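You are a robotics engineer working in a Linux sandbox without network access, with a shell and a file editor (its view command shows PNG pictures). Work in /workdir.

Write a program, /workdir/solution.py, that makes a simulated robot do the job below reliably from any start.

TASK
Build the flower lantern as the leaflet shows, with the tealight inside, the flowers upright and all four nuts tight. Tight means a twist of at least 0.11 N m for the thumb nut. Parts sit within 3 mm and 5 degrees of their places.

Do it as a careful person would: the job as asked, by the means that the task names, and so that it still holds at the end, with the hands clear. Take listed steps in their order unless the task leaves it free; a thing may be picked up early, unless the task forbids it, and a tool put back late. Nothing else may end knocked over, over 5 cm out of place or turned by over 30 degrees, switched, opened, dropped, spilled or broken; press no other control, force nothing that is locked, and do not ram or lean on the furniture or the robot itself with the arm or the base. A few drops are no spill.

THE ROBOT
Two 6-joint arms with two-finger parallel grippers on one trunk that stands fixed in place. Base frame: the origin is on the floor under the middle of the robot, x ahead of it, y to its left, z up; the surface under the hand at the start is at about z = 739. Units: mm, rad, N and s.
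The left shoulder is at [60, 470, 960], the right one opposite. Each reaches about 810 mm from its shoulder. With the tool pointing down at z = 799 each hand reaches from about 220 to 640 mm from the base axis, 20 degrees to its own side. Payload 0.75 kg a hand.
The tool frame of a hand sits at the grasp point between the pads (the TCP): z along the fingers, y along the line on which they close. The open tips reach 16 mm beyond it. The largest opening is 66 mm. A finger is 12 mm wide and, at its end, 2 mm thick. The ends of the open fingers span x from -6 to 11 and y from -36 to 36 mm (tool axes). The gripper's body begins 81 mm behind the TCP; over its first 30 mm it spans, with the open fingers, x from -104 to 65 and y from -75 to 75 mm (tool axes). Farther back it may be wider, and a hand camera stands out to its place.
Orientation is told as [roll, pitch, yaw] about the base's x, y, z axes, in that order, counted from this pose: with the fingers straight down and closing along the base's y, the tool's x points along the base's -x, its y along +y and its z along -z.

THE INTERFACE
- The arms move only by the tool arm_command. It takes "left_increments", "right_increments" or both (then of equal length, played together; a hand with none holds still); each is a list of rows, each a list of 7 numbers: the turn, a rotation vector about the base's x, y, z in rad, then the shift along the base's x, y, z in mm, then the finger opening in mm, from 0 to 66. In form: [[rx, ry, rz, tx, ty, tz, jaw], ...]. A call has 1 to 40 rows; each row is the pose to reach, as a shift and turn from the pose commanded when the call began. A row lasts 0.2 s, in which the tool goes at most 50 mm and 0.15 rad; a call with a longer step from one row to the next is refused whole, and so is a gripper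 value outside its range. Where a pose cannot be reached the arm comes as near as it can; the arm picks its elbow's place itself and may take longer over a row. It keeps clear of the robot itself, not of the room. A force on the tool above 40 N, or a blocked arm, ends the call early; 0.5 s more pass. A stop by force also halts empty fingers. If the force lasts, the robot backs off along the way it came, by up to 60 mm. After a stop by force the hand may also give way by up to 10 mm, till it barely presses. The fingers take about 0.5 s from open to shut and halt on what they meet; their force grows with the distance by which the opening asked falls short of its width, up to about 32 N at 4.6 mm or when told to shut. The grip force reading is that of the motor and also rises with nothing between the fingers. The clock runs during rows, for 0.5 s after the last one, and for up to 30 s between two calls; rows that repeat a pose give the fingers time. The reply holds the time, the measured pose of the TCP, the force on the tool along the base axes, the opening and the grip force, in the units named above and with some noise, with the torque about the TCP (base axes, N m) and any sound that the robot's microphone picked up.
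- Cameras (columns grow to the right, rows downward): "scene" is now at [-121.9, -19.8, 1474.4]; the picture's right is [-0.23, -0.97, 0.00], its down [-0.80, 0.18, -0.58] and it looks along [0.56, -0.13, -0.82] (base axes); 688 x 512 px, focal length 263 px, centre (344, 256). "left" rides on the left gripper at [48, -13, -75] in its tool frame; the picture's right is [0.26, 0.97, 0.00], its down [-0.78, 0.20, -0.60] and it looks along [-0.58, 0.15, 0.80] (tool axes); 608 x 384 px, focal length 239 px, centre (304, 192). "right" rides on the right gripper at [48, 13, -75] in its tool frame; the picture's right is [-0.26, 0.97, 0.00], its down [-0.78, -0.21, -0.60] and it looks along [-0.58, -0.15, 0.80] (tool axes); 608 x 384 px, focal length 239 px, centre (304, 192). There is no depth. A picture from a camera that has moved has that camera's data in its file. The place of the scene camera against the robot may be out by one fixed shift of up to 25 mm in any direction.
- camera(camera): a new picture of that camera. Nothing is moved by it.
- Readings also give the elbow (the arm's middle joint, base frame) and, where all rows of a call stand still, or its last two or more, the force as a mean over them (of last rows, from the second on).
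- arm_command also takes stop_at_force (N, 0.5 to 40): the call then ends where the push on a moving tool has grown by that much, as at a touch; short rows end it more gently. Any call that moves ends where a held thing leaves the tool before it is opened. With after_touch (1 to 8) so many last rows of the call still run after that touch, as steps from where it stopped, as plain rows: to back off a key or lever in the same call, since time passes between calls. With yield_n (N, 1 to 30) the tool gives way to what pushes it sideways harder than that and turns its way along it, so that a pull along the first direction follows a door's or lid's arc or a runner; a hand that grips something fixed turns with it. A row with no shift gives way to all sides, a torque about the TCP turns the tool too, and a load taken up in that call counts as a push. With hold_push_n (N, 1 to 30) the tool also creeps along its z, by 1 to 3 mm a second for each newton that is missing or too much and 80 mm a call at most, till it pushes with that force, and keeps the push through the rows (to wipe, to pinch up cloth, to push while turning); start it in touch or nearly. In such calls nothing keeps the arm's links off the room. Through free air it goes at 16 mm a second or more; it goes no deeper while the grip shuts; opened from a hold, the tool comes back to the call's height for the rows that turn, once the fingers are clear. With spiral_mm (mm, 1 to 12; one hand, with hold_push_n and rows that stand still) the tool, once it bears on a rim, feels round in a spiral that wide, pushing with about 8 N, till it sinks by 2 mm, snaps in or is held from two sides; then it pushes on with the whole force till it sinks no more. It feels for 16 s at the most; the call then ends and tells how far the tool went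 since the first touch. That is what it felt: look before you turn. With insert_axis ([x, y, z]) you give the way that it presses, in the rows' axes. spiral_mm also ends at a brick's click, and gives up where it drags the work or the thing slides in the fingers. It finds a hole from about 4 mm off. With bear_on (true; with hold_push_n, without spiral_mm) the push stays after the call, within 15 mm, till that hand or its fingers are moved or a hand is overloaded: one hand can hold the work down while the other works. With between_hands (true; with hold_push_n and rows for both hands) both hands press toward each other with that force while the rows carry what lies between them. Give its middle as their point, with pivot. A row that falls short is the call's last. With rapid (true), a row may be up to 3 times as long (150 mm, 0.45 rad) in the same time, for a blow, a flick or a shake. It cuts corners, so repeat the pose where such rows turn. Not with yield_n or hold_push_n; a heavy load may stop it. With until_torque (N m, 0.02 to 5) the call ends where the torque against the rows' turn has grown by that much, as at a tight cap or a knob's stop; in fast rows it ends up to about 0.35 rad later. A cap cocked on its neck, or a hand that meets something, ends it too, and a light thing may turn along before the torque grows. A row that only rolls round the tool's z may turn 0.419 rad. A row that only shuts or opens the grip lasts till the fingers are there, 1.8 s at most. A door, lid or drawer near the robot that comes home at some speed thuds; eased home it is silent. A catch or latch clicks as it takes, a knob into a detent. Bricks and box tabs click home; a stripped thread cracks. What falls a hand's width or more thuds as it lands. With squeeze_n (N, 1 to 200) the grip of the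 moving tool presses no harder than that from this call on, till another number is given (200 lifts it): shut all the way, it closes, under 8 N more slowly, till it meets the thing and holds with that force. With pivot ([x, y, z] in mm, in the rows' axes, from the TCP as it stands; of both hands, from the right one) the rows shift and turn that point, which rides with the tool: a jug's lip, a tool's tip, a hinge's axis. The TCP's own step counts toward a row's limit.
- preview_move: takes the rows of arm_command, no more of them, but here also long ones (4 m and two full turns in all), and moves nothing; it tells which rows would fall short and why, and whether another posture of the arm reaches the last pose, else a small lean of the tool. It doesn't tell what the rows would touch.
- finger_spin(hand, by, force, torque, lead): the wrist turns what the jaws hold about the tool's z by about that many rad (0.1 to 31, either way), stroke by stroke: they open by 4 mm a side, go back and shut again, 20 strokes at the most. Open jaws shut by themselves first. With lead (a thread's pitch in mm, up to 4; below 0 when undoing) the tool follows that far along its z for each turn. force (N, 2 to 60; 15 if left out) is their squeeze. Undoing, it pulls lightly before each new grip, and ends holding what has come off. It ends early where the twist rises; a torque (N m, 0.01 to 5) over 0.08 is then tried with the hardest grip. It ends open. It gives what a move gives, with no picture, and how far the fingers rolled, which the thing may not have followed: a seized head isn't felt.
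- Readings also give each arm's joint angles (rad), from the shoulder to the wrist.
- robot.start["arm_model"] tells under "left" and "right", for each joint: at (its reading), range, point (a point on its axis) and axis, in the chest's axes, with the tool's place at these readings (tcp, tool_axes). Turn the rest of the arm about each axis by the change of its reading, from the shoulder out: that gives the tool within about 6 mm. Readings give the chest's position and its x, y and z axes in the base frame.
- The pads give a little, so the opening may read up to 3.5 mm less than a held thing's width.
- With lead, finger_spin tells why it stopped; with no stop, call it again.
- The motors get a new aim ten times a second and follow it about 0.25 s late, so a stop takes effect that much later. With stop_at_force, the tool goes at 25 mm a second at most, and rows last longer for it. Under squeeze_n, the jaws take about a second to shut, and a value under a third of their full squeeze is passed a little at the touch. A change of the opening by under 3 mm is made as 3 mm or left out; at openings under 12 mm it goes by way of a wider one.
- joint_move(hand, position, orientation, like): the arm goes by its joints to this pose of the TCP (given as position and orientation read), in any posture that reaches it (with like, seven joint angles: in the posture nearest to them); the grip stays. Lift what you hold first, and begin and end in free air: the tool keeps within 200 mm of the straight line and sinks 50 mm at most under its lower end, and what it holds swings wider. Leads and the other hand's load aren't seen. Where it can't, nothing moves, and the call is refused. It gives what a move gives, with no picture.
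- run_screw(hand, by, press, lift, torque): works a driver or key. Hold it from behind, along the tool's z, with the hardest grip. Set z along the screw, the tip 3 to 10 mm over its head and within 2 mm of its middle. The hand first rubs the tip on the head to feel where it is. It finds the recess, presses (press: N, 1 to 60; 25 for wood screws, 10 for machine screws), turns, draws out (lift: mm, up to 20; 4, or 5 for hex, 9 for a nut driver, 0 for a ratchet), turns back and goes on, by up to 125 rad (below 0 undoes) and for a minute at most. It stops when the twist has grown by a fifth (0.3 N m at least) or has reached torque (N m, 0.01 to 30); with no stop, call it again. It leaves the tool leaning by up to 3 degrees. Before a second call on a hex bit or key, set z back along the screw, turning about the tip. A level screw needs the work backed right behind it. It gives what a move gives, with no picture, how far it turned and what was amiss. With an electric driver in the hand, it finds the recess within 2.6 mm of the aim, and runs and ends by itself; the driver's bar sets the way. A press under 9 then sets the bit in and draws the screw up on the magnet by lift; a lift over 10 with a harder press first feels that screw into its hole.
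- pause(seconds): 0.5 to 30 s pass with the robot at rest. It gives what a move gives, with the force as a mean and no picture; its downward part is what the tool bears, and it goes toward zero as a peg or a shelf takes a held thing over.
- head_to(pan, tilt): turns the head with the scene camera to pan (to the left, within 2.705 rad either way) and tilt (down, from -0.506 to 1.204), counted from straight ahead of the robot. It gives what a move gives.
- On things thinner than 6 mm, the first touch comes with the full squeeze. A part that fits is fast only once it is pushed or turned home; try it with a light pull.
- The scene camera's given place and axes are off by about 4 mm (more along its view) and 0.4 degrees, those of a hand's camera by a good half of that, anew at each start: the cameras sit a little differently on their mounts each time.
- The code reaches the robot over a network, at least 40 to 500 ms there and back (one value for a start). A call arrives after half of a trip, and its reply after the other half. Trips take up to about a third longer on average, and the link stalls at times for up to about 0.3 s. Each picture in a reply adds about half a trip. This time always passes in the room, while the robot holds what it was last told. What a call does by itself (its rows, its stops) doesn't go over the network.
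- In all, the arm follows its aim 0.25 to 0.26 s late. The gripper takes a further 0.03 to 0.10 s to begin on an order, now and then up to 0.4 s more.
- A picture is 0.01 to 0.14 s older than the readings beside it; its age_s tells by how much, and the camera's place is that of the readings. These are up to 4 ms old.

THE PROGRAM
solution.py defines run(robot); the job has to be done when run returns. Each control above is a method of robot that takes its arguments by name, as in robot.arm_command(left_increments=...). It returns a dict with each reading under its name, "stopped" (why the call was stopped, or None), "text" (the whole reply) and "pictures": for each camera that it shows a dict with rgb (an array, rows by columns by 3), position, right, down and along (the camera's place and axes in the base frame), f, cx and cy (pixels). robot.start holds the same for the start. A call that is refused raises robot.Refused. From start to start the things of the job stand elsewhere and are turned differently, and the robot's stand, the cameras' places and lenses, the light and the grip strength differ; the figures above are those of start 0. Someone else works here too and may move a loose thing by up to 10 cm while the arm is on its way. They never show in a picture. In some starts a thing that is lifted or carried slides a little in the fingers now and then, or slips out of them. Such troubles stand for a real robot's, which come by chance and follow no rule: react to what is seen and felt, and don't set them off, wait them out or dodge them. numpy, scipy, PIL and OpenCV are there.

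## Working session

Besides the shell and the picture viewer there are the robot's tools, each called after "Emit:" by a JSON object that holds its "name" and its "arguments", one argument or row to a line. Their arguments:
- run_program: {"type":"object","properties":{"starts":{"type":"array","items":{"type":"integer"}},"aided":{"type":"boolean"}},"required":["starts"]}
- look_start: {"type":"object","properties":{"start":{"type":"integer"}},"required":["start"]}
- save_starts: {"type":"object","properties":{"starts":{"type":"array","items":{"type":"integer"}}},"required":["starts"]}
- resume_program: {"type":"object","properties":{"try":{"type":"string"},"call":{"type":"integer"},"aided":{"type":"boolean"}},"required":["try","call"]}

Start 0 reads:
t: 0.0
left_position: [330.3, 128.5, 1014.1]
left_orientation: [0.012, 0.009, 0.0]
left_ft_force: [-0.9, 0.5, 0.6]
left_torque: [-0.02, -0.04, 0.02]
left_grip_width: 66.0
left_grasp_force: 0.0
left_joint angles: [0.902, 0.276, 0.0, 1.356, 0.0, 1.524, 0.901]
left_elbow: [146.0, 360.9, 1231.9]
right_position: [324.8, -141.7, 1046.1]
right_orientation: [-0.007, 0.007, 0.002]
right_ft_force: [-1.0, 0.9, -1.0]
right_torque: [0.0, 0.01, 0.05]
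right_grip_width: 66.0
right_grasp_force: 0.0
right_joint angles: [0.892, 0.22, 0.0, 1.33, 0.002, 1.6, 0.888]
right_elbow: [138.0, -374.1, 1240.1]
chest position: [0.1, 0.0, 960.2]
chest axes: [[1.0, 0.0, 0.0], [0.0, 1.0, 0.0], [0.0, 0.0, 1.0]]
head pan, tilt: [-0.229, 0.956]
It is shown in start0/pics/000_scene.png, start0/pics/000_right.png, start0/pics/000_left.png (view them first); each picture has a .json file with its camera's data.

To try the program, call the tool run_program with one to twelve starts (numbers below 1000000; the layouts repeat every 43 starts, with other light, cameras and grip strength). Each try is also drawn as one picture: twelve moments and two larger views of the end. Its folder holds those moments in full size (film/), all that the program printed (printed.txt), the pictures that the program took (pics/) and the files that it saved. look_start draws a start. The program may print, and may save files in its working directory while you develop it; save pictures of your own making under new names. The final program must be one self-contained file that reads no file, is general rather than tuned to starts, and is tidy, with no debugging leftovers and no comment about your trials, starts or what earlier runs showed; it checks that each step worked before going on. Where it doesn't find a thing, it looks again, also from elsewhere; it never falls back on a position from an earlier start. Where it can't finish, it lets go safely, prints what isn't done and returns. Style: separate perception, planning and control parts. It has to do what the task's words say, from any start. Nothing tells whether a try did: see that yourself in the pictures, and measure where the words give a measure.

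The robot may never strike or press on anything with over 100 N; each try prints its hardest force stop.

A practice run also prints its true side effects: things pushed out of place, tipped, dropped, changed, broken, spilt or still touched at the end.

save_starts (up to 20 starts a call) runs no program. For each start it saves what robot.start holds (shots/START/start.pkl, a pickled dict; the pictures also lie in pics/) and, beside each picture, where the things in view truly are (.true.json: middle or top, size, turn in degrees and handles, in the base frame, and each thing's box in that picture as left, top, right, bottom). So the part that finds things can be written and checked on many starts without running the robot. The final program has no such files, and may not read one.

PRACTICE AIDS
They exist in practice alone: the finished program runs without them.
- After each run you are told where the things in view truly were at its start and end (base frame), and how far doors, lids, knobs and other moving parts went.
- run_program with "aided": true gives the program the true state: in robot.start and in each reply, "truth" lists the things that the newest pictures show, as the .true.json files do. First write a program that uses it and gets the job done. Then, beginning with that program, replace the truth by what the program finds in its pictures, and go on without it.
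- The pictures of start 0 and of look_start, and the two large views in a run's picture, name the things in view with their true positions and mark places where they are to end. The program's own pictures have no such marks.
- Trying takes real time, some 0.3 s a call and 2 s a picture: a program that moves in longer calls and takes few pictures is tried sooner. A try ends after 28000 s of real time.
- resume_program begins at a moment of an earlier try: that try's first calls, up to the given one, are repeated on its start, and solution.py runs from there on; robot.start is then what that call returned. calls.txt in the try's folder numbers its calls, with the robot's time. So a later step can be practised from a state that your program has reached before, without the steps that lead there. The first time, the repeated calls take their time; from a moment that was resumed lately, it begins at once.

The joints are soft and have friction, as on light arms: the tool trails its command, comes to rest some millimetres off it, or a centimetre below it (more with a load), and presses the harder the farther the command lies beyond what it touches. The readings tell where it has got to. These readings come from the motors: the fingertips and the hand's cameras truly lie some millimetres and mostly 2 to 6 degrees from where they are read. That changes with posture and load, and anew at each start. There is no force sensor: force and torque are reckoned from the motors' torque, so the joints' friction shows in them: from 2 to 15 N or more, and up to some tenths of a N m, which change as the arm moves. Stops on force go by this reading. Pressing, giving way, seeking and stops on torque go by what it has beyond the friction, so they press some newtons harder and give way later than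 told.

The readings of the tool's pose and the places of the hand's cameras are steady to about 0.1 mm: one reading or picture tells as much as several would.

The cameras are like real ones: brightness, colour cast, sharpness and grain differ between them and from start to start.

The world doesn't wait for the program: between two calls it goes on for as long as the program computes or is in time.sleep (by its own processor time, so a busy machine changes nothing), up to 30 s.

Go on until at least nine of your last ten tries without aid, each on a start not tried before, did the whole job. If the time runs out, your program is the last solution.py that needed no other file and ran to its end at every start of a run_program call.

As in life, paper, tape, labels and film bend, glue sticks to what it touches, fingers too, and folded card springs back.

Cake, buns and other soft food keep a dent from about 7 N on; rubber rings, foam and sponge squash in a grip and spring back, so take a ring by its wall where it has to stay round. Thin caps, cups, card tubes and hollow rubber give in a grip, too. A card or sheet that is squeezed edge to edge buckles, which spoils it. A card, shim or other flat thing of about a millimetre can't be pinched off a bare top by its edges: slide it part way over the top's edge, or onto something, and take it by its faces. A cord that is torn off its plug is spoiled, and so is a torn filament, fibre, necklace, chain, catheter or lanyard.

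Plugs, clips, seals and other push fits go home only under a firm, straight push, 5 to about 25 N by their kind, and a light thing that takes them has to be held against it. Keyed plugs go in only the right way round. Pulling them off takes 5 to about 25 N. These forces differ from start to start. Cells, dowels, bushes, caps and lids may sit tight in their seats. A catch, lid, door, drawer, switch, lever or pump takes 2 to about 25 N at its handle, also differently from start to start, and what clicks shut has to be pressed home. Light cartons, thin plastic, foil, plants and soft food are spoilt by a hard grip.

```bash
cd /workdir; ls -laR . | head -50; nproc; free -g; python3 -V; python3 -c "import numpy, scipy, cv2, PIL; print(numpy.__version__, scipy.__version__, cv2.__version__, PIL.__version__)"; pip list 2>/dev/null | head -50
```

```text
.:
total 16
drwxr-xr-x  4 agent agent 4096 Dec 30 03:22 .
drwxr-xr-x 22 root  root  4096 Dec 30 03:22 ..
drwxr-xr-x  2 agent agent 4096 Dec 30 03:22 pics
drwxr-xr-x  3 agent agent 4096 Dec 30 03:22 start0

./pics:
total 8
drwxr-xr-x 2 agent agent 4096 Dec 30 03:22 .
drwxr-xr-x 4 agent agent 4096 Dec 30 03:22 ..

./start0:
total 12
drwxr-xr-x 3 agent agent 4096 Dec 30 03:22 .
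drwxr-xr-x 4 agent agent 4096 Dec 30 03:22 ..
drwxr-xr-x 2 agent agent 4096 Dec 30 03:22 pics

./start0/pics:
total 1160
drwxr-xr-x 2 agent agent   4096 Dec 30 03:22 .
drwxr-xr-x 3 agent agent   4096 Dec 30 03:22 ..
-rw-r--r-- 1 agent agent    195 Jan  1  1970 000_left.json
-rw-r--r-- 1 agent agent 296389 Jan  1  1970 000_left.png
-rw-r--r-- 1 agent agent    198 Jan  1  1970 000_right.json
-rw-r--r-- 1 agent agent 358516 Jan  1  1970 000_right.png
-rw-r--r-- 1 agent agent    195 Jan  1  1970 000_scene.json
-rw-r--r-- 1 agent agent 504513 Jan  1  1970 000_scene.png
2
               total        used        free      shared  buff/cache   available
Mem:               3           0           3           0           0           3
Swap:              0           0           0
Python 3.13.15
2.3.5 1.16.1 4.12.0 12.3.0
```

View /workdir/start0/pics/000_scene.png

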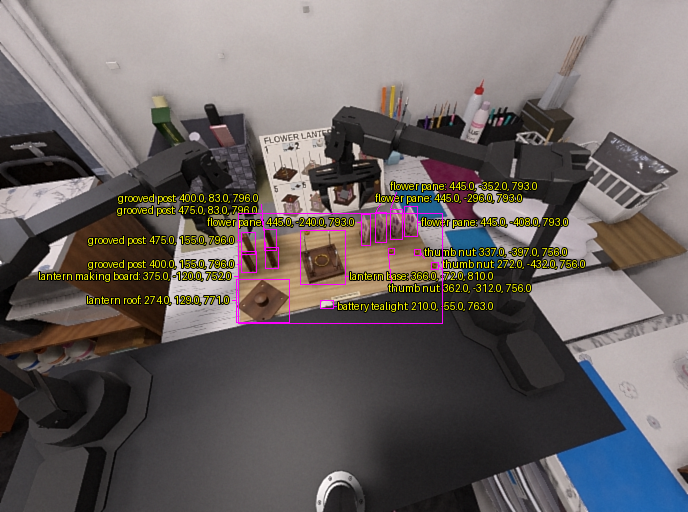

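View /workdir/start0/pics/000_right.png

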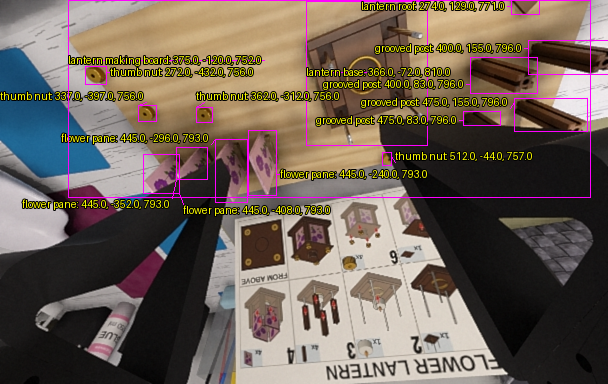

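View /workdir/start0/pics/000_left.png

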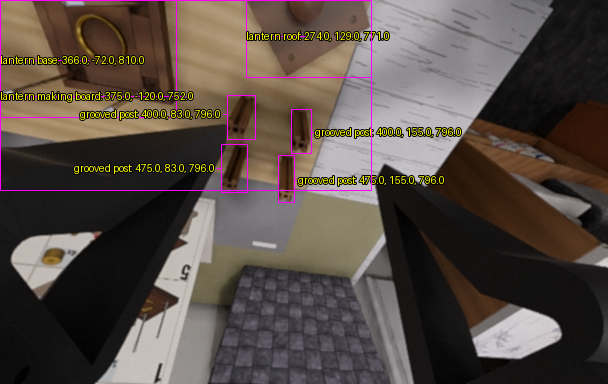

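Emit:
{"name": "save_starts", "arguments": {
  "starts": [0,1,2,3,4,5,6,7,8,9,10,11,12,13,14,15,16,17,18,19]
}}

```text
shots/0: start.pkl, pics/000_scene.true.json, pics/000_right.true.json, pics/000_left.true.json
shots/1: start.pkl, pics/000_scene.true.json, pics/000_right.true.json, pics/000_left.true.json
shots/2: start.pkl, pics/000_scene.true.json, pics/000_right.true.json, pics/000_left.true.json
shots/3: start.pkl, pics/000_scene.true.json, pics/000_right.true.json, pics/000_left.true.json
shots/4: start.pkl, pics/000_scene.true.json, pics/000_right.true.json, pics/000_left.true.json
shots/5: start.pkl, pics/000_scene.true.json, pics/000_right.true.json, pics/000_left.true.json
shots/6: start.pkl, pics/000_scene.true.json, pics/000_right.true.json, pics/000_left.true.json
shots/7: start.pkl, pics/000_scene.true.json, pics/000_right.true.json, pics/000_left.true.json
shots/8: start.pkl, pics/000_scene.true.json, pics/000_right.true.json, pics/000_left.true.json
shots/9: start.pkl, pics/000_scene.true.json, pics/000_right.true.json, pics/000_left.true.json
shots/10: start.pkl, pics/000_scene.true.json, pics/000_right.true.json, pics/000_left.true.json
shots/11: start.pkl, pics/000_scene.true.json, pics/000_right.true.json, pics/000_left.true.json
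shots/12: start.pkl, pics/000_scene.true.json, pics/000_right.true.json, pics/000_left.true.json
shots/13: start.pkl, pics/000_scene.true.json, pics/000_right.true.json, pics/000_left.true.json
shots/14: start.pkl, pics/000_scene.true.json, pics/000_right.true.json, pics/000_left.true.json
shots/15: start.pkl, pics/000_scene.true.json, pics/000_right.true.json, pics/000_left.true.json
shots/16: start.pkl, pics/000_scene.true.json, pics/000_right.true.json, pics/000_left.true.json
shots/17: start.pkl, pics/000_scene.true.json, pics/000_right.true.json, pics/000_left.true.json
shots/18: start.pkl, pics/000_scene.true.json, pics/000_right.true.json, pics/000_left.true.json
shots/19: start.pkl, pics/000_scene.true.json, pics/000_right.true.json, pics/000_left.true.json
```

```bash
cd /workdir; cat start0/pics/*.json; ls -R shots | head -30; cat shots/0/pics/*scene*.true.json
```

```text
{"position": [283.1, 114.8, 1089.5], "right": [-0.257, 0.9663, 0.0134], "down": [0.7813, 0.1996, 0.5914], "along": [0.5688, 0.1624, -0.8063], "f": 239.1, "cx": 304.0, "cy": 192.0, "age_s": 0.099}{"position": [277.4, -128.6, 1121.2], "right": [0.2532, 0.9674, -0.0103], "down": [0.7812, -0.1982, 0.592], "along": [0.5706, -0.1579, -0.8058], "f": 239.1, "cx": 304.0, "cy": 192.0, "age_s": 0.097}{"position": [-121.9, -19.8, 1474.4], "right": [-0.2258, -0.9742, 0.0], "down": [-0.7964, 0.1846, -0.5758], "along": [0.561, -0.13, -0.8176], "f": 263.1, "cx": 344.0, "cy": 256.0, "age_s": 0.097}shots:
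0
1
10
11
12
13
14
15
16
17
18
19
2
3
4
5
6
7
8
9

shots/0:
pics
start.pkl

shots/0/pics:
000_left.json
000_left.png
000_left.true.json
{"time_s": 0.0, "things": [{"name": "lantern base", "centre": [366.0, -72.0, 810.0], "size": [120.0, 120.0, 119.0], "yaw": -86.0, "tilt": 0, "foot_top_z": [750.0, 869.0], "box": [300, 230, 345, 284]}, {"name": "battery tealight", "centre": [210.0, -55.0, 763.0], "size": [38.0, 38.0, 37.0], "yaw": 157.0, "tilt": 22, "foot_top_z": [737.0, 790.0], "box": [320, 300, 333, 308]}, {"name": "lantern roof", "centre": [274.0, 129.0, 771.0], "size": [112.0, 112.0, 42.0], "yaw": -47.0, "tilt": 0, "foot_top_z": [749.0, 792.0], "box": [236, 279, 289, 322]}, {"name": "grooved post", "centre": [475.0, 155.0, 796.0], "size": [18.0, 18.0, 92.0], "yaw": -90.0, "tilt": 0, "foot_top_z": [750.0, 843.0], "box": [241, 232, 255, 254]}, {"name": "flower pane", "centre": [445.0, -240.0, 793.0], "size": [68.0, 4.0, 85.0], "yaw": 0.0, "tilt": 2, "foot_top_z": [750.0, 836.0], "box": [361, 214, 370, 245]}, {"name": "grooved post", "centre": [475.0, 83.0, 796.0], "size": [18.0, 18.0, 92.0], "yaw": -90.0, "tilt": 0, "foot_top_z": [750.0, 843.0], "box": [264, 229, 276, 250]}, {"name": "flower pane", "centre": [445.0, -296.0, 793.0], "size": [68.0, 4.0, 85.0], "yaw": 0.0, "tilt": 2, "foot_top_z": [750.0, 836.0], "box": [375, 212, 386, 242]}, {"name": "grooved post", "centre": [400.0, 155.0, 796.0], "size": [18.0, 18.0, 92.0], "yaw": -90.0, "tilt": 0, "foot_top_z": [750.0, 842.0], "box": [241, 251, 256, 272]}, {"name": "flower pane", "centre": [445.0, -352.0, 793.0], "size": [68.0, 4.0, 85.0], "yaw": 0.0, "tilt": 2, "foot_top_z": [750.0, 836.0], "box": [390, 209, 402, 239]}, {"name": "grooved post", "centre": [400.0, 83.0, 796.0], "size": [18.0, 18.0, 92.0], "yaw": -90.0,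 "tilt": 0, "foot_top_z": [750.0, 842.0], "box": [265, 247, 278, 268]}, {"name": "flower pane", "centre": [445.0, -408.0, 793.0], "size": [68.0, 4.0, 85.0], "yaw": 0.0, "tilt": 2, "foot_top_z": [750.0, 836.0], "box": [404, 206, 417, 236]}, {"name": "thumb nut", "centre": [362.0, -312.0, 756.0], "size": [19.0, 19.0, 12.0], "yaw": -13.0, "tilt": 0, "foot_top_z": [750.0, 762.0], "box": [388, 248, 394, 254]}, {"name": "thumb nut", "centre": [512.0, -44.0, 757.0], "size": [19.0, 19.0, 12.0], "yaw": 56.0, "tilt": 0, "foot_top_z": [751.0, 763.0]}, {"name": "thumb nut", "centre": [337.0, -397.0, 756.0], "size": [19.0, 19.0, 12.0], "yaw": 170.0, "tilt": 0, "foot_top_z": [750.0, 762.0], "box": [414, 249, 420, 255]}, {"name": "thumb nut", "centre": [272.0, -432.0, 756.0], "size": [19.0, 19.0, 12.0], "yaw": -141.0, "tilt": 0, "foot_top_z": [750.0, 762.0], "box": [431, 262, 438, 269]}, {"name": "lantern making board", "centre": [375.0, -120.0, 752.0], "size": [640.0, 300.0, 22.0], "yaw": -90.0, "tilt": 0, "foot_top_z": [741.0, 764.0], "box": [238, 213, 442, 323]}]}
```

```bash
cd /workdir; python3 -c "
import pickle, pprint
s=pickle.load(open('shots/0/start.pkl','rb'))
for k,v in s.items():
    if k=='pictures':
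        for c,p in v.items(): print(c,{a:(b.shape if a=='rgb' else b) for a,b in p.items()})
    else: print(k); pprint.pprint(v,width=200)
"
python3 -c "
import json
for i in range(20):
    print('start',i)
    seen={}
    for c in ['scene','left','right']:
        for t in json.load(open(f'shots/{i}/pics/000_{c}.true.json'))['things']:
            seen[(t['name'],tuple(t['centre']))]=t
    for k in sorted(seen): 
        t=seen[k]; print('   ',t['name'],t['centre'],t['size'],t['yaw'],t['tilt'],t['foot_top_z'])
" | head -150
```

```text
stopped
None
text
('t: 0.0\n'
 'left_position: [330.3, 128.5, 1014.1]\n'
 'left_orientation: [0.012, 0.009, 0.0]\n'
 'left_ft_force: [-0.9, 0.5, 0.6]\n'
 'left_torque: [-0.02, -0.04, 0.02]\n'
 'left_grip_width: 66.0\n'
 'left_grasp_force: 0.0\n'
 'left_joint angles: [0.902, 0.276, 0.0, 1.356, 0.0, 1.524, 0.901]\n'
 'left_elbow: [146.0, 360.9, 1231.9]\n'
 'right_position: [324.8, -141.7, 1046.1]\n'
 'right_orientation: [-0.007, 0.007, 0.002]\n'
 'right_ft_force: [-1.0, 0.9, -1.0]\n'
 'right_torque: [0.0, 0.01, 0.05]\n'
 'right_grip_width: 66.0\n'
 'right_grasp_force: 0.0\n'
 'right_joint angles: [0.892, 0.22, 0.0, 1.33, 0.002, 1.6, 0.888]\n'
 'right_elbow: [138.0, -374.1, 1240.1]\n'
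 'chest position: [0.1, 0.0, 960.2]\n'
 'chest axes: [[1.0, 0.0, 0.0], [0.0, 1.0, 0.0], [0.0, 0.0, 1.0]]\n'
 'head pan, tilt: [-0.229, 0.956]')
t
0.0
left_position
[330.3, 128.5, 1014.1]
left_orientation
[0.012, 0.009, 0.0]
left_ft_force
[-0.9, 0.5, 0.6]
left_torque
[-0.02, -0.04, 0.02]
left_grip_width
66.0
left_grasp_force
0.0
left_joint angles
[0.902, 0.276, 0.0, 1.356, 0.0, 1.524, 0.901]
left_elbow
[146.0, 360.9, 1231.9]
right_position
[324.8, -141.7, 1046.1]
right_orientation
[-0.007, 0.007, 0.002]
right_ft_force
[-1.0, 0.9, -1.0]
right_torque
[0.0, 0.01, 0.05]
right_grip_width
66.0
right_grasp_force
0.0
right_joint angles
[0.892, 0.22, 0.0, 1.33, 0.002, 1.6, 0.888]
right_elbow
[138.0, -374.1, 1240.1]
chest position
[0.1, 0.0, 960.2]
chest axes
[[1.0, 0.0, 0.0], [0.0, 1.0, 0.0], [0.0, 0.0, 1.0]]
head pan, tilt
[-0.229, 0.956]
scene {'position': array([-121.9,  -19.8, 1474.4]), 'right': array([-0.2258, -0.9742,  0.    ]), 'down': array([-0.7964,  0.1846, -0.5758]), 'along': array([ 0.561 , -0.13  , -0.8176]), 'f': 263.1, 'cx': 344.0, 'cy': 256.0, 'age_s': 0.097, 'rgb': (512, 688, 3)}
right {'position': array([ 277.4, -128.6, 1121.2]), 'right': array([ 0.2532,  0.9674, -0.0103]), 'down': array([ 0.7812, -0.1982,  0.592 ]), 'along': array([ 0.5706, -0.1579, -0.8058]), 'f': 239.1, 'cx': 304.0, 'cy': 192.0, 'age_s': 0.097, 'rgb': (384, 608, 3)}
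left {'position': array([ 283.1,  114.8, 1089.5]), 'right': array([-0.257 ,  0.9663,  0.0134]), 'down': array([0.7813, 0.1996, 0.5914]), 'along': array([ 0.5688,  0.1624, -0.8063]), 'f': 239.1, 'cx': 304.0, 'cy': 192.0, 'age_s': 0.099, 'rgb': (384, 608, 3)}
arm_model
{'left': {'at': [0.90181, 0.27646, 0.0, 1.3563, -0.00052, 1.52455, 0.90076],
          'axis': [[0.0, 0.0, -1.0], [0.7845, 0.6202, 0.0], [0.0, 0.0, 0.0], [0.7845, 0.6202, 0.0], [-0.619, 0.783, 0.0619], [0.7845, 0.6201, 0.0006], [0.0093, -0.0126, 0.9999]],
          'point': [[60.0, 470.0, -48.0], [60.0, 470.0, 0.0], [60.0, 470.0, 0.0], [146.3, 360.8, 272.4], [270.1, 204.2, 260.0], [332.0, 125.9, 253.8], [331.0, 127.3, 149.0]],
          'range': [[-3.05433, 3.05433], [-1.81514, 1.22173], [0.0, 0.0], [0.03491, 3.10669], [-3.05433, 3.05433], [-1.8326, 2.19911], [-3.05433, 3.05433]],
          'slides': [False, False, False, False, False, False, False],
          'tcp': [330.2, 128.5, 54.1],
          'tool_axes': [[-1.0, 0.0003, 0.0085], [0.0004, 0.9999, 0.0126], [-0.0085, 0.0126, -0.9999]]},
 'right': {'at': [0.89134, 0.22061, 0.0, 1.32994, 0.00175, 1.60117, 0.8889],
           'axis': [[0.0, 0.0, 1.0], [-0.7779, 0.6284, 0.0], [0.0, 0.0, 0.0], [-0.7779, 0.6284, 0.0], [0.6282, 0.7778, 0.0202], [-0.7779, 0.6283, 0.0018], [-0.0078, -0.0068, -0.9999]],
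           'point': [[60.0, -470.0, -48.1], [60.0, -470.0, 0.0], [60.0, -470.0, 0.0], [137.8, -373.7, 279.7], [263.4, -218.2, 283.7], [326.2, -140.4, 285.8], [325.4, -141.1, 181.0]],
           'range': [[-3.05433, 3.05433], [-1.81514, 1.22173], [0.0, 0.0], [0.03491, 3.10669], [-3.05433, 3.05433], [-1.8326, 2.19911], [-3.05433, 3.05433]],
           'slides': [False, False, False, False, False, False, False],
           'tcp': [324.8, -141.8, 86.0],
           'tool_axes': [[-1.0, -0.0017, 0.007], [-0.0017, 1.0, -0.0068], [-0.007, -0.0068, -1.0]]}}
start 0
    battery tealight [210.0, -55.0, 763.0] [38.0, 38.0, 37.0] 157.0 22 [737.0, 790.0]
    flower pane [445.0, -408.0, 793.0] [68.0, 4.0, 85.0] 0.0 2 [750.0, 836.0]
    flower pane [445.0, -352.0, 793.0] [68.0, 4.0, 85.0] 0.0 2 [750.0, 836.0]
    flower pane [445.0, -296.0, 793.0] [68.0, 4.0, 85.0] 0.0 2 [750.0, 836.0]
    flower pane [445.0, -240.0, 793.0] [68.0, 4.0, 85.0] 0.0 2 [750.0, 836.0]
    grooved post [400.0, 83.0, 796.0] [18.0, 18.0, 92.0] -90.0 0 [750.0, 842.0]
    grooved post [400.0, 155.0, 796.0] [18.0, 18.0, 92.0] -90.0 0 [750.0, 842.0]
    grooved post [475.0, 83.0, 796.0] [18.0, 18.0, 92.0] -90.0 0 [750.0, 843.0]
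    grooved post [475.0, 155.0, 796.0] [18.0, 18.0, 92.0] -90.0 0 [750.0, 843.0]
    lantern base [366.0, -72.0, 810.0] [120.0, 120.0, 119.0] -86.0 0 [750.0, 869.0]
    lantern making board [375.0, -120.0, 752.0] [640.0, 300.0, 22.0] -90.0 0 [741.0, 764.0]
    lantern roof [274.0, 129.0, 771.0] [112.0, 112.0, 42.0] -47.0 0 [749.0, 792.0]
    thumb nut [272.0, -432.0, 756.0] [19.0, 19.0, 12.0] -141.0 0 [750.0, 762.0]
    thumb nut [337.0, -397.0, 756.0] [19.0, 19.0, 12.0] 170.0 0 [750.0, 762.0]
    thumb nut [362.0, -312.0, 756.0] [19.0, 19.0, 12.0] -13.0 0 [750.0, 762.0]
    thumb nut [512.0, -44.0, 757.0] [19.0, 19.0, 12.0] 56.0 0 [751.0, 763.0]
start 1
    battery tealight [635.0, 153.0, 766.0] [38.0, 38.0, 37.0] -50.0 28 [738.0, 795.0]
    flower pane [545.0, -308.0, 793.0] [68.0, 4.0, 85.0] 0.0 2 [750.0, 836.0]
    flower pane [545.0, -252.0, 793.0] [68.0, 4.0, 85.0] 0.0 2 [750.0, 836.0]
    flower pane [545.0, -196.0, 793.0] [68.0, 4.0, 85.0] 0.0 2 [750.0, 836.0]
    flower pane [545.0, -140.0, 793.0] [68.0, 4.0, 85.0] 0.0 2 [750.0, 836.0]
    grooved post [500.0, 183.0, 796.0] [18.0, 18.0, 92.0] -90.0 0 [750.0, 842.0]
    grooved post [500.0, 255.0, 796.0] [18.0, 18.0, 92.0] -90.0 0 [750.0, 842.0]
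    grooved post [575.0, 183.0, 796.0] [18.0, 18.0, 92.0] -90.0 0 [750.0, 843.0]
    grooved post [575.0, 255.0, 796.0] [18.0, 18.0, 92.0] -90.0 0 [750.0, 843.0]
    lantern base [424.0, 1.0, 809.0] [120.0, 120.0, 119.0] -133.0 0 [750.0, 869.0]
    lantern making board [475.0, -20.0, 752.0] [640.0, 300.0, 22.0] -90.0 0 [741.0, 764.0]
    lantern roof [401.0, 273.0, 771.0] [112.0, 112.0, 42.0] 151.0 0 [750.0, 792.0]
    thumb nut [353.0, 161.0, 756.0] [19.0, 19.0, 12.0] -117.0 0 [750.0, 762.0]
    thumb nut [440.0, -226.0, 756.0] [19.0, 19.0, 12.0] 60.0 0 [750.0, 762.0]
    thumb nut [467.0, -296.0, 756.0] [19.0, 19.0, 12.0] -21.0 0 [750.0, 762.0]
    thumb nut [541.0, 123.0, 756.0] [19.0, 19.0, 12.0] -85.0 0 [750.0, 762.0]
start 2
    battery tealight [588.0, -161.0, 765.0] [38.0, 38.0, 37.0] -146.0 21 [739.0, 792.0]
    flower pane [495.0, -308.0, 793.0] [68.0, 4.0, 85.0] 0.0 2 [750.0, 836.0]
    flower pane [495.0, -252.0, 793.0] [68.0, 4.0, 85.0] 0.0 2 [750.0, 836.0]
    flower pane [495.0, -196.0, 793.0] [68.0, 4.0, 85.0] 0.0 2 [750.0, 836.0]
    flower pane [495.0, -140.0, 793.0] [68.0, 4.0, 85.0] 0.0 2 [750.0, 836.0]
    grooved post [450.0, 183.0, 796.0] [18.0, 18.0, 92.0] -90.0 0 [750.0, 842.0]
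    grooved post [450.0, 255.0, 796.0] [18.0, 18.0, 92.0] -90.0 0 [750.0, 842.0]
    grooved post [525.0, 183.0, 796.0] [18.0, 18.0, 92.0] -90.0 0 [750.0, 843.0]
    grooved post [525.0, 255.0, 796.0] [18.0, 18.0, 92.0] -90.0 0 [750.0, 843.0]
    lantern base [462.0, -32.0, 810.0] [120.0, 120.0, 119.0] 71.0 0 [750.0, 870.0]
    lantern making board [425.0, -20.0, 752.0] [640.0, 300.0, 22.0] -90.0 0 [741.0, 764.0]
    lantern roof [318.0, 189.0, 771.0] [112.0, 112.0, 42.0] -40.0 0 [749.0, 792.0]
    thumb nut [320.0, -173.0, 756.0] [19.0, 19.0, 12.0] -105.0 0 [750.0, 762.0]
    thumb nut [330.0, -323.0, 756.0] [19.0, 19.0, 12.0] 103.0 0 [750.0, 762.0]
    thumb nut [415.0, -188.0, 756.0] [19.0, 19.0, 12.0] -148.0 0 [750.0, 762.0]
    thumb nut [556.0, -232.0, 757.0] [19.0, 19.0, 12.0] 78.0 0 [751.0, 763.0]
start 3
    battery tealight [523.0, 37.0, 769.0] [38.0, 38.0, 37.0] 12.0 0 [751.0, 788.0]
    flower pane [445.0, -308.0, 793.0] [68.0, 4.0, 85.0] 0.0 2 [750.0, 836.0]
    flower pane [445.0, -252.0, 793.0] [68.0, 4.0, 85.0] 0.0 2 [750.0, 836.0]
    flower pane [445.0, -196.0, 793.0] [68.0, 4.0, 85.0] 0.0 2 [750.0, 836.0]
    flower pane [445.0, -140.0, 793.0] [68.0, 4.0, 85.0] 0.0 2 [750.0, 836.0]
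    grey silicone mat [478.0, -3.0, 741.0] [473.0, 615.0, 1.0] 180.0 0 [739.0, 742.0]
    grooved post [400.0, 183.0, 796.0] [18.0, 18.0, 92.0] -90.0 0 [750.0, 842.0]
    grooved post [400.0, 255.0, 796.0] [18.0, 18.0, 92.0] -90.0 0 [750.0, 842.0]
    grooved post [475.0, 183.0, 796.0] [18.0, 18.0, 92.0] -90.0 0 [750.0, 843.0]
    grooved post [475.0, 255.0, 796.0] [18.0, 18.0, 92.0] -90.0 0 [750.0, 843.0]
    lantern base [307.0, -18.0, 809.0] [120.0, 120.0, 119.0] -99.0 0 [750.0, 869.0]
    lantern making board [375.0, -20.0, 752.0] [640.0, 300.0, 22.0] -90.0 0 [741.0, 764.0]
    lantern roof [302.0, 166.0, 771.0] [112.0, 112.0, 42.0] -19.0 0 [750.0, 792.0]
    thumb nut [337.0, -199.0, 756.0] [19.0, 19.0, 12.0] -39.0 0 [750.0, 762.0]
    thumb nut [433.0, -44.0, 756.0] [19.0, 19.0, 12.0] 175.0 0 [750.0, 762.0]
    thumb nut [536.0, -246.0, 752.0] [19.0, 19.0, 12.0] -30.0 29 [740.0, 763.0]
start 4
    battery tealight [428.0, -152.0, 768.0] [38.0, 38.0, 37.0] 170.0 0 [750.0, 787.0]
    flower pane [595.0, -308.0, 793.0] [68.0, 4.0, 85.0] 0.0 2 [750.0, 836.0]
    flower pane [595.0, -252.0, 793.0] [68.0, 4.0, 85.0] 0.0 2 [750.0, 836.0]
    flower pane [595.0, -196.0, 793.0] [68.0, 4.0, 85.0] 0.0 2 [750.0, 836.0]
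    flower pane [595.0, -140.0, 793.0] [68.0, 4.0, 85.0] 0.0 2 [750.0, 836.0]
    grooved post [550.0, 183.0, 796.0] [18.0, 18.0, 92.0] -90.0 0 [750.0, 842.0]
    grooved post [550.0, 255.0, 796.0] [18.0, 18.0, 92.0] -90.0 0 [750.0, 842.0]
    grooved post [625.0, 183.0, 796.0] [18.0, 18.0, 92.0] -90.0 0 [750.0, 843.0]
    grooved post [625.0, 255.0, 796.0] [18.0, 18.0, 92.0] -90.0 0 [750.0, 843.0]
    lantern base [565.0, -43.0, 810.0] [120.0, 120.0, 119.0] -90.0 0 [750.0, 870.0]
    lantern making board [525.0, -20.0, 752.0] [640.0, 300.0, 22.0] -90.0 0 [741.0, 764.0]
    lantern roof [404.0, 41.0, 771.0] [112.0, 112.0, 42.0] 169.0 0 [749.0, 792.0]
    thumb nut [385.0, -257.0, 756.0] [19.0, 19.0, 12.0] 7.0 0 [749.0, 762.0]
    thumb nut [396.0, -321.0, 756.0] [19.0, 19.0, 12.0] 150.0 0 [750.0, 762.0]
    thumb nut [460.0, -289.0, 756.0] [19.0, 19.0, 12.0] -116.0 0 [750.0, 762.0]
    thumb nut [521.0, -183.0, 756.0] [19.0, 19.0, 12.0] 65.0 0 [750.0, 762.0]
start 5
    battery tealight [521.0, 127.0, 769.0] [38.0, 38.0, 37.0] 143.0 0 [750.0, 787.0]
    flower pane [545.0, -308.0, 793.0] [68.0, 4.0, 85.0] 0.0 2 [750.0, 836.0]
    flower pane [545.0, -252.0, 793.0] [68.0, 4.0, 85.0] 0.0 2 [750.0, 836.0]
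    flower pane [545.0, -196.0, 793.0] [68.0, 4.0, 85.0] 0.0 2 [750.0, 836.0]
    flower pane [545.0, -140.0, 793.0] [68.0, 4.0, 85.0] 0.0 2 [750.0, 836.0]
    grooved post [500.0, 183.0, 796.0] [18.0, 18.0, 92.0] -90.0 0 [750.0, 842.0]
    grooved post [500.0, 255.0, 796.0] [18.0, 18.0, 92.0] -90.0 0 [750.0, 842.0]
    grooved post [575.0, 183.0, 796.0] [18.0, 18.0, 92.0] -90.0 0 [750.0, 843.0]
    grooved post [575.0, 255.0, 796.0] [18.0, 18.0, 92.0] -90.0 0 [750.0, 843.0]
    lantern base [501.0, -24.0, 810.0] [120.0, 120.0, 119.0] -170.0 0 [750.0, 870.0]
    lantern making board [475.0, -20.0, 752.0] [640.0, 300.0, 22.0] -90.0 0 [741.0, 764.0]
    lantern roof [352.0, 93.0, 771.0] [112.0, 112.0, 42.0] 0.0 0 [749.0, 792.0]
    thumb nut [341.0, -229.0, 756.0] [19.0, 19.0, 12.0] 174.0 0 [750.0, 762.0]
    thumb nut [352.0, -20.0, 756.0] [19.0, 19.0, 12.0] 12.0 0 [750.0, 762.0]
    thumb nut [381.0, -310.0, 756.0] [19.0, 19.0, 12.0] 83.0 0 [750.0, 762.0]
    thumb nut [455.0, -321.0, 756.0] [19.0, 19.0, 12.0] -17.0 0 [750.0, 762.0]
start 6
    battery tealight [446.0, 413.0, 764.0] [38.0, 38.0, 37.0] 38.0 27 [735.0, 793.0]
    flower pane [545.0, -208.0, 793.0] [68.0, 4.0, 85.0] 0.0 2 [750.0, 836.0]
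    flower pane [545.0, -152.0, 793.0] [68.0, 4.0, 85.0] 0.0 2 [750.0, 836.0]
    flower pane [545.0, -96.0, 793.0] [68.0, 4.0, 85.0] 0.0 2 [750.0, 836.0]
    flower pane [545.0, -40.0, 793.0] [68.0, 4.0, 85.0] 0.0 2 [750.0, 836.0]
    grooved post [500.0, 283.0, 796.0] [18.0, 18.0, 92.0] -90.0 0 [750.0, 842.0]
    grooved post [500.0, 355.0, 796.0] [18.0, 18.0, 92.0] -90.0 0 [750.0, 842.0]
    grooved post [575.0, 283.0, 796.0] [18.0, 18.0, 92.0] -90.0 0 [750.0, 843.0]
    grooved post [575.0, 355.0, 796.0] [18.0, 18.0, 92.0] -90.0 0 [750.0, 843.0]
    lantern base [525.0, 80.0, 810.0] [120.0, 120.0, 119.0] -90.0 0 [750.0, 870.0]
    lantern making board [475.0, 80.0, 752.0] [640.0, 300.0, 22.0] -90.0 0 [741.0, 764.0]
    lantern roof [374.0, 100.0, 771.0] [112.0, 112.0, 42.0] -61.0 0 [749.0, 792.0]
    thumb nut [394.0, -206.0, 756.0] [19.0, 19.0, 12.0] -110.0 0 [750.0, 762.0]
    thumb nut [419.0, -101.0, 756.0] [19.0, 19.0, 12.0] 175.0 0 [750.0, 762.0]
    thumb nut [452.0, -32.0, 756.0] [19.0, 19.0, 12.0] 90.0 0 [750.0, 762.0]
    thumb nut [460.0, -226.0, 756.0] [19.0, 19.0, 12.0] -160.0 0 [750.0, 762.0]
start 7
    battery tealight [405.0, 291.0, 769.0] [38.0, 38.0, 37.0] 77.0 0 [750.0, 787.0]
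    flower pane [495.0, -258.0, 793.0] [68.0, 4.0, 85.0] 0.0 2 [750.0, 836.0]
    flower pane [495.0, -202.0, 793.0] [68.0, 4.0, 85.0] 0.0 2 [750.0, 836.0]
    flower pane [495.0, -146.0, 793.0] [68.0, 4.0, 85.0] 0.0 2 [750.0, 836.0]
    flower pane [495.0, -90.0, 793.0] [68.0, 4.0, 85.0] 0.0 2 [750.0, 836.0]
    grooved post [450.0, 233.0, 796.0] [18.0, 18.0, 92.0] -90.0 0 [750.0, 842.0]
    grooved post [450.0, 305.0, 796.0] [18.0, 18.0, 92.0] -90.0 0 [750.0, 842.0]
    grooved post [525.0, 233.0, 796.0] [18.0, 18.0, 92.0] -90.0 0 [750.0, 843.0]
    grooved post [525.0, 305.0, 796.0] [18.0, 18.0, 92.0] -90.0 0 [750.0, 843.0]
    lantern base [454.0, 101.0, 810.0] [120.0, 120.0, 119.0] 107.0 0 [750.0, 870.0]
    lantern making board [425.0, 30.0, 752.0] [640.0, 300.0, 22.0] -90.0 0 [741.0, 764.0]
    lantern roof [291.0, 10.0, 771.0] [112.0, 112.0, 42.0] 12.0 0 [749.0, 792.0]
    thumb nut [385.0, -281.0, 756.0] [19.0, 19.0, 12.0] -171.0 0 [750.0, 762.0]
    thumb nut [572.0, -287.0, 757.0] [19.0, 19.0, 12.0] -68.0 0 [751.0, 763.0]
    thumb nut [572.0, -222.0, 757.0] [19.0, 19.0, 12.0] 179.0 0 [751.0, 763.0]
    thumb nut [583.0, 140.0, 752.0] [19.0, 19.0, 12.0] -149.0 37 [739.0, 765.0]
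start 8Traceback (most recent call last):
  File "<string>", line 10, in <module>
    t=seen[k]; print('   ',t['name'],t['centre'],t['size'],t['yaw'],t['tilt'],t['foot_top_z'])
                                                 ~^^^^^^^^
KeyError: 'size'
```

Emit:
{"name": "look_start", "arguments": {
  "start": 1
}}

```text
t: 0.0
left_position: [306.1, 179.0, 1076.0]
left_orientation: [0.011, 0.007, 0.0]
left_ft_force: [0.8, -0.2, -0.2]
left_torque: [-0.02, 0.01, 0.02]
left_grip_width: 66.0
left_grasp_force: 0.0
left_joint angles: [0.869, 0.084, 0.0, 1.415, -0.002, 1.655, 0.867]
left_elbow: [113.9, 406.0, 1254.0]
right_position: [331.6, -124.7, 1038.6]
right_orientation: [-0.009, 0.005, 0.0]
right_ft_force: [-0.5, -0.7, -0.5]
right_torque: [0.0, -0.02, -0.01]
right_grip_width: 66.0
right_grasp_force: 0.0
right_joint angles: [0.906, 0.284, 0.0, 1.262, 0.0, 1.606, 0.904]
right_elbow: [146.8, -358.8, 1230.9]
chest position: [-0.1, -0.0, 960.1]
chest axes: [[1.0, 0.0, 0.0], [0.0, 1.0, 0.0], [0.0, 0.0, 1.0]]
head pan, tilt: [0.08, 0.834]
pictures: runs/002_start1/pics/000_scene.png, runs/002_start1/pics/000_right.png, runs/002_start1/pics/000_left.png
```

View /workdir/runs/002_start1/pics/000_scene.png

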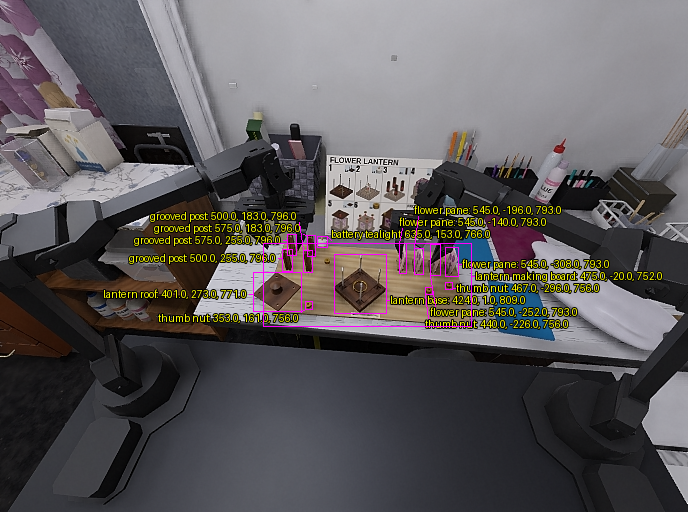

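Emit:
{"name": "save_starts", "arguments": {
  "starts": [20,21,22,23,24,25,26,27,28,29,30,31,32,33,34,35,36,37,38,39]
}}

```text
shots/20: start.pkl, pics/000_scene.true.json, pics/000_right.true.json, pics/000_left.true.json
shots/21: start.pkl, pics/000_scene.true.json, pics/000_right.true.json, pics/000_left.true.json
shots/22: start.pkl, pics/000_scene.true.json, pics/000_right.true.json, pics/000_left.true.json
shots/23: start.pkl, pics/000_scene.true.json, pics/000_right.true.json, pics/000_left.true.json
shots/24: start.pkl, pics/000_scene.true.json, pics/000_right.true.json, pics/000_left.true.json
shots/25: start.pkl, pics/000_scene.true.json, pics/000_right.true.json, pics/000_left.true.json
shots/26: start.pkl, pics/000_scene.true.json, pics/000_right.true.json, pics/000_left.true.json
shots/27: start.pkl, pics/000_scene.true.json, pics/000_right.true.json, pics/000_left.true.json
shots/28: start.pkl, pics/000_scene.true.json, pics/000_right.true.json, pics/000_left.true.json
shots/29: start.pkl, pics/000_scene.true.json, pics/000_right.true.json, pics/000_left.true.json
shots/30: start.pkl, pics/000_scene.true.json, pics/000_right.true.json, pics/000_left.true.json
shots/31: start.pkl, pics/000_scene.true.json, pics/000_right.true.json, pics/000_left.true.json
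shots/32: start.pkl, pics/000_scene.true.json, pics/000_right.true.json, pics/000_left.true.json
shots/33: start.pkl, pics/000_scene.true.json, pics/000_right.true.json, pics/000_left.true.json
shots/34: start.pkl, pics/000_scene.true.json, pics/000_right.true.json, pics/000_left.true.json
shots/35: start.pkl, pics/000_scene.true.json, pics/000_right.true.json, pics/000_left.true.json
shots/36: start.pkl, pics/000_scene.true.json, pics/000_right.true.json, pics/000_left.true.json
shots/37: start.pkl, pics/000_scene.true.json, pics/000_right.true.json, pics/000_left.true.json
shots/38: start.pkl, pics/000_scene.true.json, pics/000_right.true.json, pics/000_left.true.json
shots/39: start.pkl, pics/000_scene.true.json, pics/000_right.true.json, pics/000_left.true.json
```

Emit:
{"name": "save_starts", "arguments": {
  "starts": [40,41,42,43,44,45]
}}

```text
shots/40: start.pkl, pics/000_scene.true.json, pics/000_right.true.json, pics/000_left.true.json
shots/41: start.pkl, pics/000_scene.true.json, pics/000_right.true.json, pics/000_left.true.json
shots/42: start.pkl, pics/000_scene.true.json, pics/000_right.true.json, pics/000_left.true.json
shots/43: start.pkl, pics/000_scene.true.json, pics/000_right.true.json, pics/000_left.true.json
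shots/44: start.pkl, pics/000_scene.true.json, pics/000_right.true.json, pics/000_left.true.json
shots/45: start.pkl, pics/000_scene.true.json, pics/000_right.true.json, pics/000_left.true.json
```

```bash
cd /workdir; cat > tab.py <<'E'
import json
def truth(i):
    seen={}
    for c in ['scene','left','right']:
        for t in json.load(open(f'shots/{i}/pics/000_{c}.true.json'))['things']:
            if 'size' not in t: print('   NOSIZE',i,t); continue
            seen[(t['name'],tuple(t['centre']))]=t
    return list(seen.values())
if __name__=='__main__':
  for i in range(46):
    T=truth(i)
    g=lambda n:[t for t in T if t['name']==n]
    b=g('lantern making board')[0]
    f=lambda t:"(%d,%d,%d y%d t%d)"%(*t['centre'],t['yaw'],t['tilt'])
    print(i,'board',f(b),'base',*map(f,g('lantern base')),'roof',*map(f,g('lantern roof')),'tea',*map(f,g('battery tealight')))
    print('      nuts',*map(f,g('thumb nut')), 'npost',len(g('grooved post')),'npane',len(g('flower pane')), set(t['name'] for t in T)-{'lantern making board','lantern base','lantern roof','battery tealight','thumb nut','grooved post','flower pane'})
    rel=sorted((round(t['centre'][0]-b['centre'][0]),round(t['centre'][1]-b['centre'][1]),t['yaw'],t['tilt']) for t in g('grooved post')+g('flower pane'))
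    if i==0: rel0=rel; print(rel)
    elif rel!=rel0: print('      ',rel)
E
python3 tab.py
```

```text
0 board (375,-120,752 y-90 t0) base (366,-72,810 y-86 t0) roof (274,129,771 y-47 t0) tea (210,-55,763 y157 t22)
      nuts (362,-312,756 y-13 t0) (512,-44,757 y56 t0) (337,-397,756 y170 t0) (272,-432,756 y-141 t0) npost 4 npane 4 set()
[(25, 203, -90.0, 0), (25, 275, -90.0, 0), (70, -288, 0.0, 2), (70, -232, 0.0, 2), (70, -176, 0.0, 2), (70, -120, 0.0, 2), (100, 203, -90.0, 0), (100, 275, -90.0, 0)]
1 board (475,-20,752 y-90 t0) base (424,1,809 y-133 t0) roof (401,273,771 y151 t0) tea (635,153,766 y-50 t28)
      nuts (353,161,756 y-117 t0) (541,123,756 y-85 t0) (440,-226,756 y60 t0) (467,-296,756 y-21 t0) npost 4 npane 4 set()
2 board (425,-20,752 y-90 t0) base (462,-32,810 y71 t0) roof (318,189,771 y-40 t0) tea (588,-161,765 y-146 t21)
      nuts (415,-188,756 y-148 t0) (320,-173,756 y-105 t0) (556,-232,757 y78 t0) (330,-323,756 y103 t0) npost 4 npane 4 set()
3 board (375,-20,752 y-90 t0) base (307,-18,809 y-99 t0) roof (302,166,771 y-19 t0) tea (523,37,769 y12 t0)
      nuts (337,-199,756 y-39 t0) (433,-44,756 y175 t0) (536,-246,752 y-30 t29) npost 4 npane 4 {'grey silicone mat'}
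4 board (525,-20,752 y-90 t0) base (565,-43,810 y-90 t0) roof (404,41,771 y169 t0) tea (428,-152,768 y170 t0)
      nuts (385,-257,756 y7 t0) (521,-183,756 y65 t0) (460,-289,756 y-116 t0) (396,-321,756 y150 t0) npost 4 npane 4 set()
5 board (475,-20,752 y-90 t0) base (501,-24,810 y-170 t0) roof (352,93,771 y0 t0) tea (521,127,769 y143 t0)
      nuts (341,-229,756 y174 t0) (352,-20,756 y12 t0) (381,-310,756 y83 t0) (455,-321,756 y-17 t0) npost 4 npane 4 set()
6 board (475,80,752 y-90 t0) base (525,80,810 y-90 t0) roof (374,100,771 y-61 t0) tea (446,413,764 y38 t27)
      nuts (452,-32,756 y90 t0) (419,-101,756 y175 t0) (394,-206,756 y-110 t0) (460,-226,756 y-160 t0) npost 4 npane 4 set()
7 board (425,30,752 y-90 t0) base (454,101,810 y107 t0) roof (291,10,771 y12 t0) tea (405,291,769 y77 t0)
      nuts (583,140,752 y-149 t37) (572,-287,757 y-68 t0) (385,-281,756 y-171 t0) (572,-222,757 y179 t0) npost 4 npane 4 set()
   NOSIZE 8 {'name': 'bag of wadding', 'centre': [474.0, -649.0, 775.0], 'corners': [[377.0, -821.0, 767.0], [669.0, -572.0, 788.0], [527.0, -477.0, 785.0], [281.0, -693.0, 766.0]], 'top_z': 819.0, 'box': [523, 245, 688, 371]}
   NOSIZE 8 {'name': 'bag of wadding', 'centre': [474.0, -649.0, 775.0], 'corners': [[377.0, -821.0, 767.0], [669.0, -572.0, 788.0], [527.0, -477.0, 785.0], [281.0, -693.0, 766.0]], 'top_z': 819.0}
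   NOSIZE 8 {'name': 'bag of wadding', 'centre': [474.0, -649.0, 775.0], 'corners': [[377.0, -821.0, 767.0], [669.0, -572.0, 788.0], [527.0, -477.0, 785.0], [281.0, -693.0, 766.0]], 'top_z': 819.0, 'box': [164, 0, 449, 235]}Traceback (most recent call last):
  File "/workdir/tab.py", line 13, in <module>
    b=g('lantern making board')[0]
      ~~~~~~~~~~~~~~~~~~~~~~~~~^^^
IndexError: list index out of range
```

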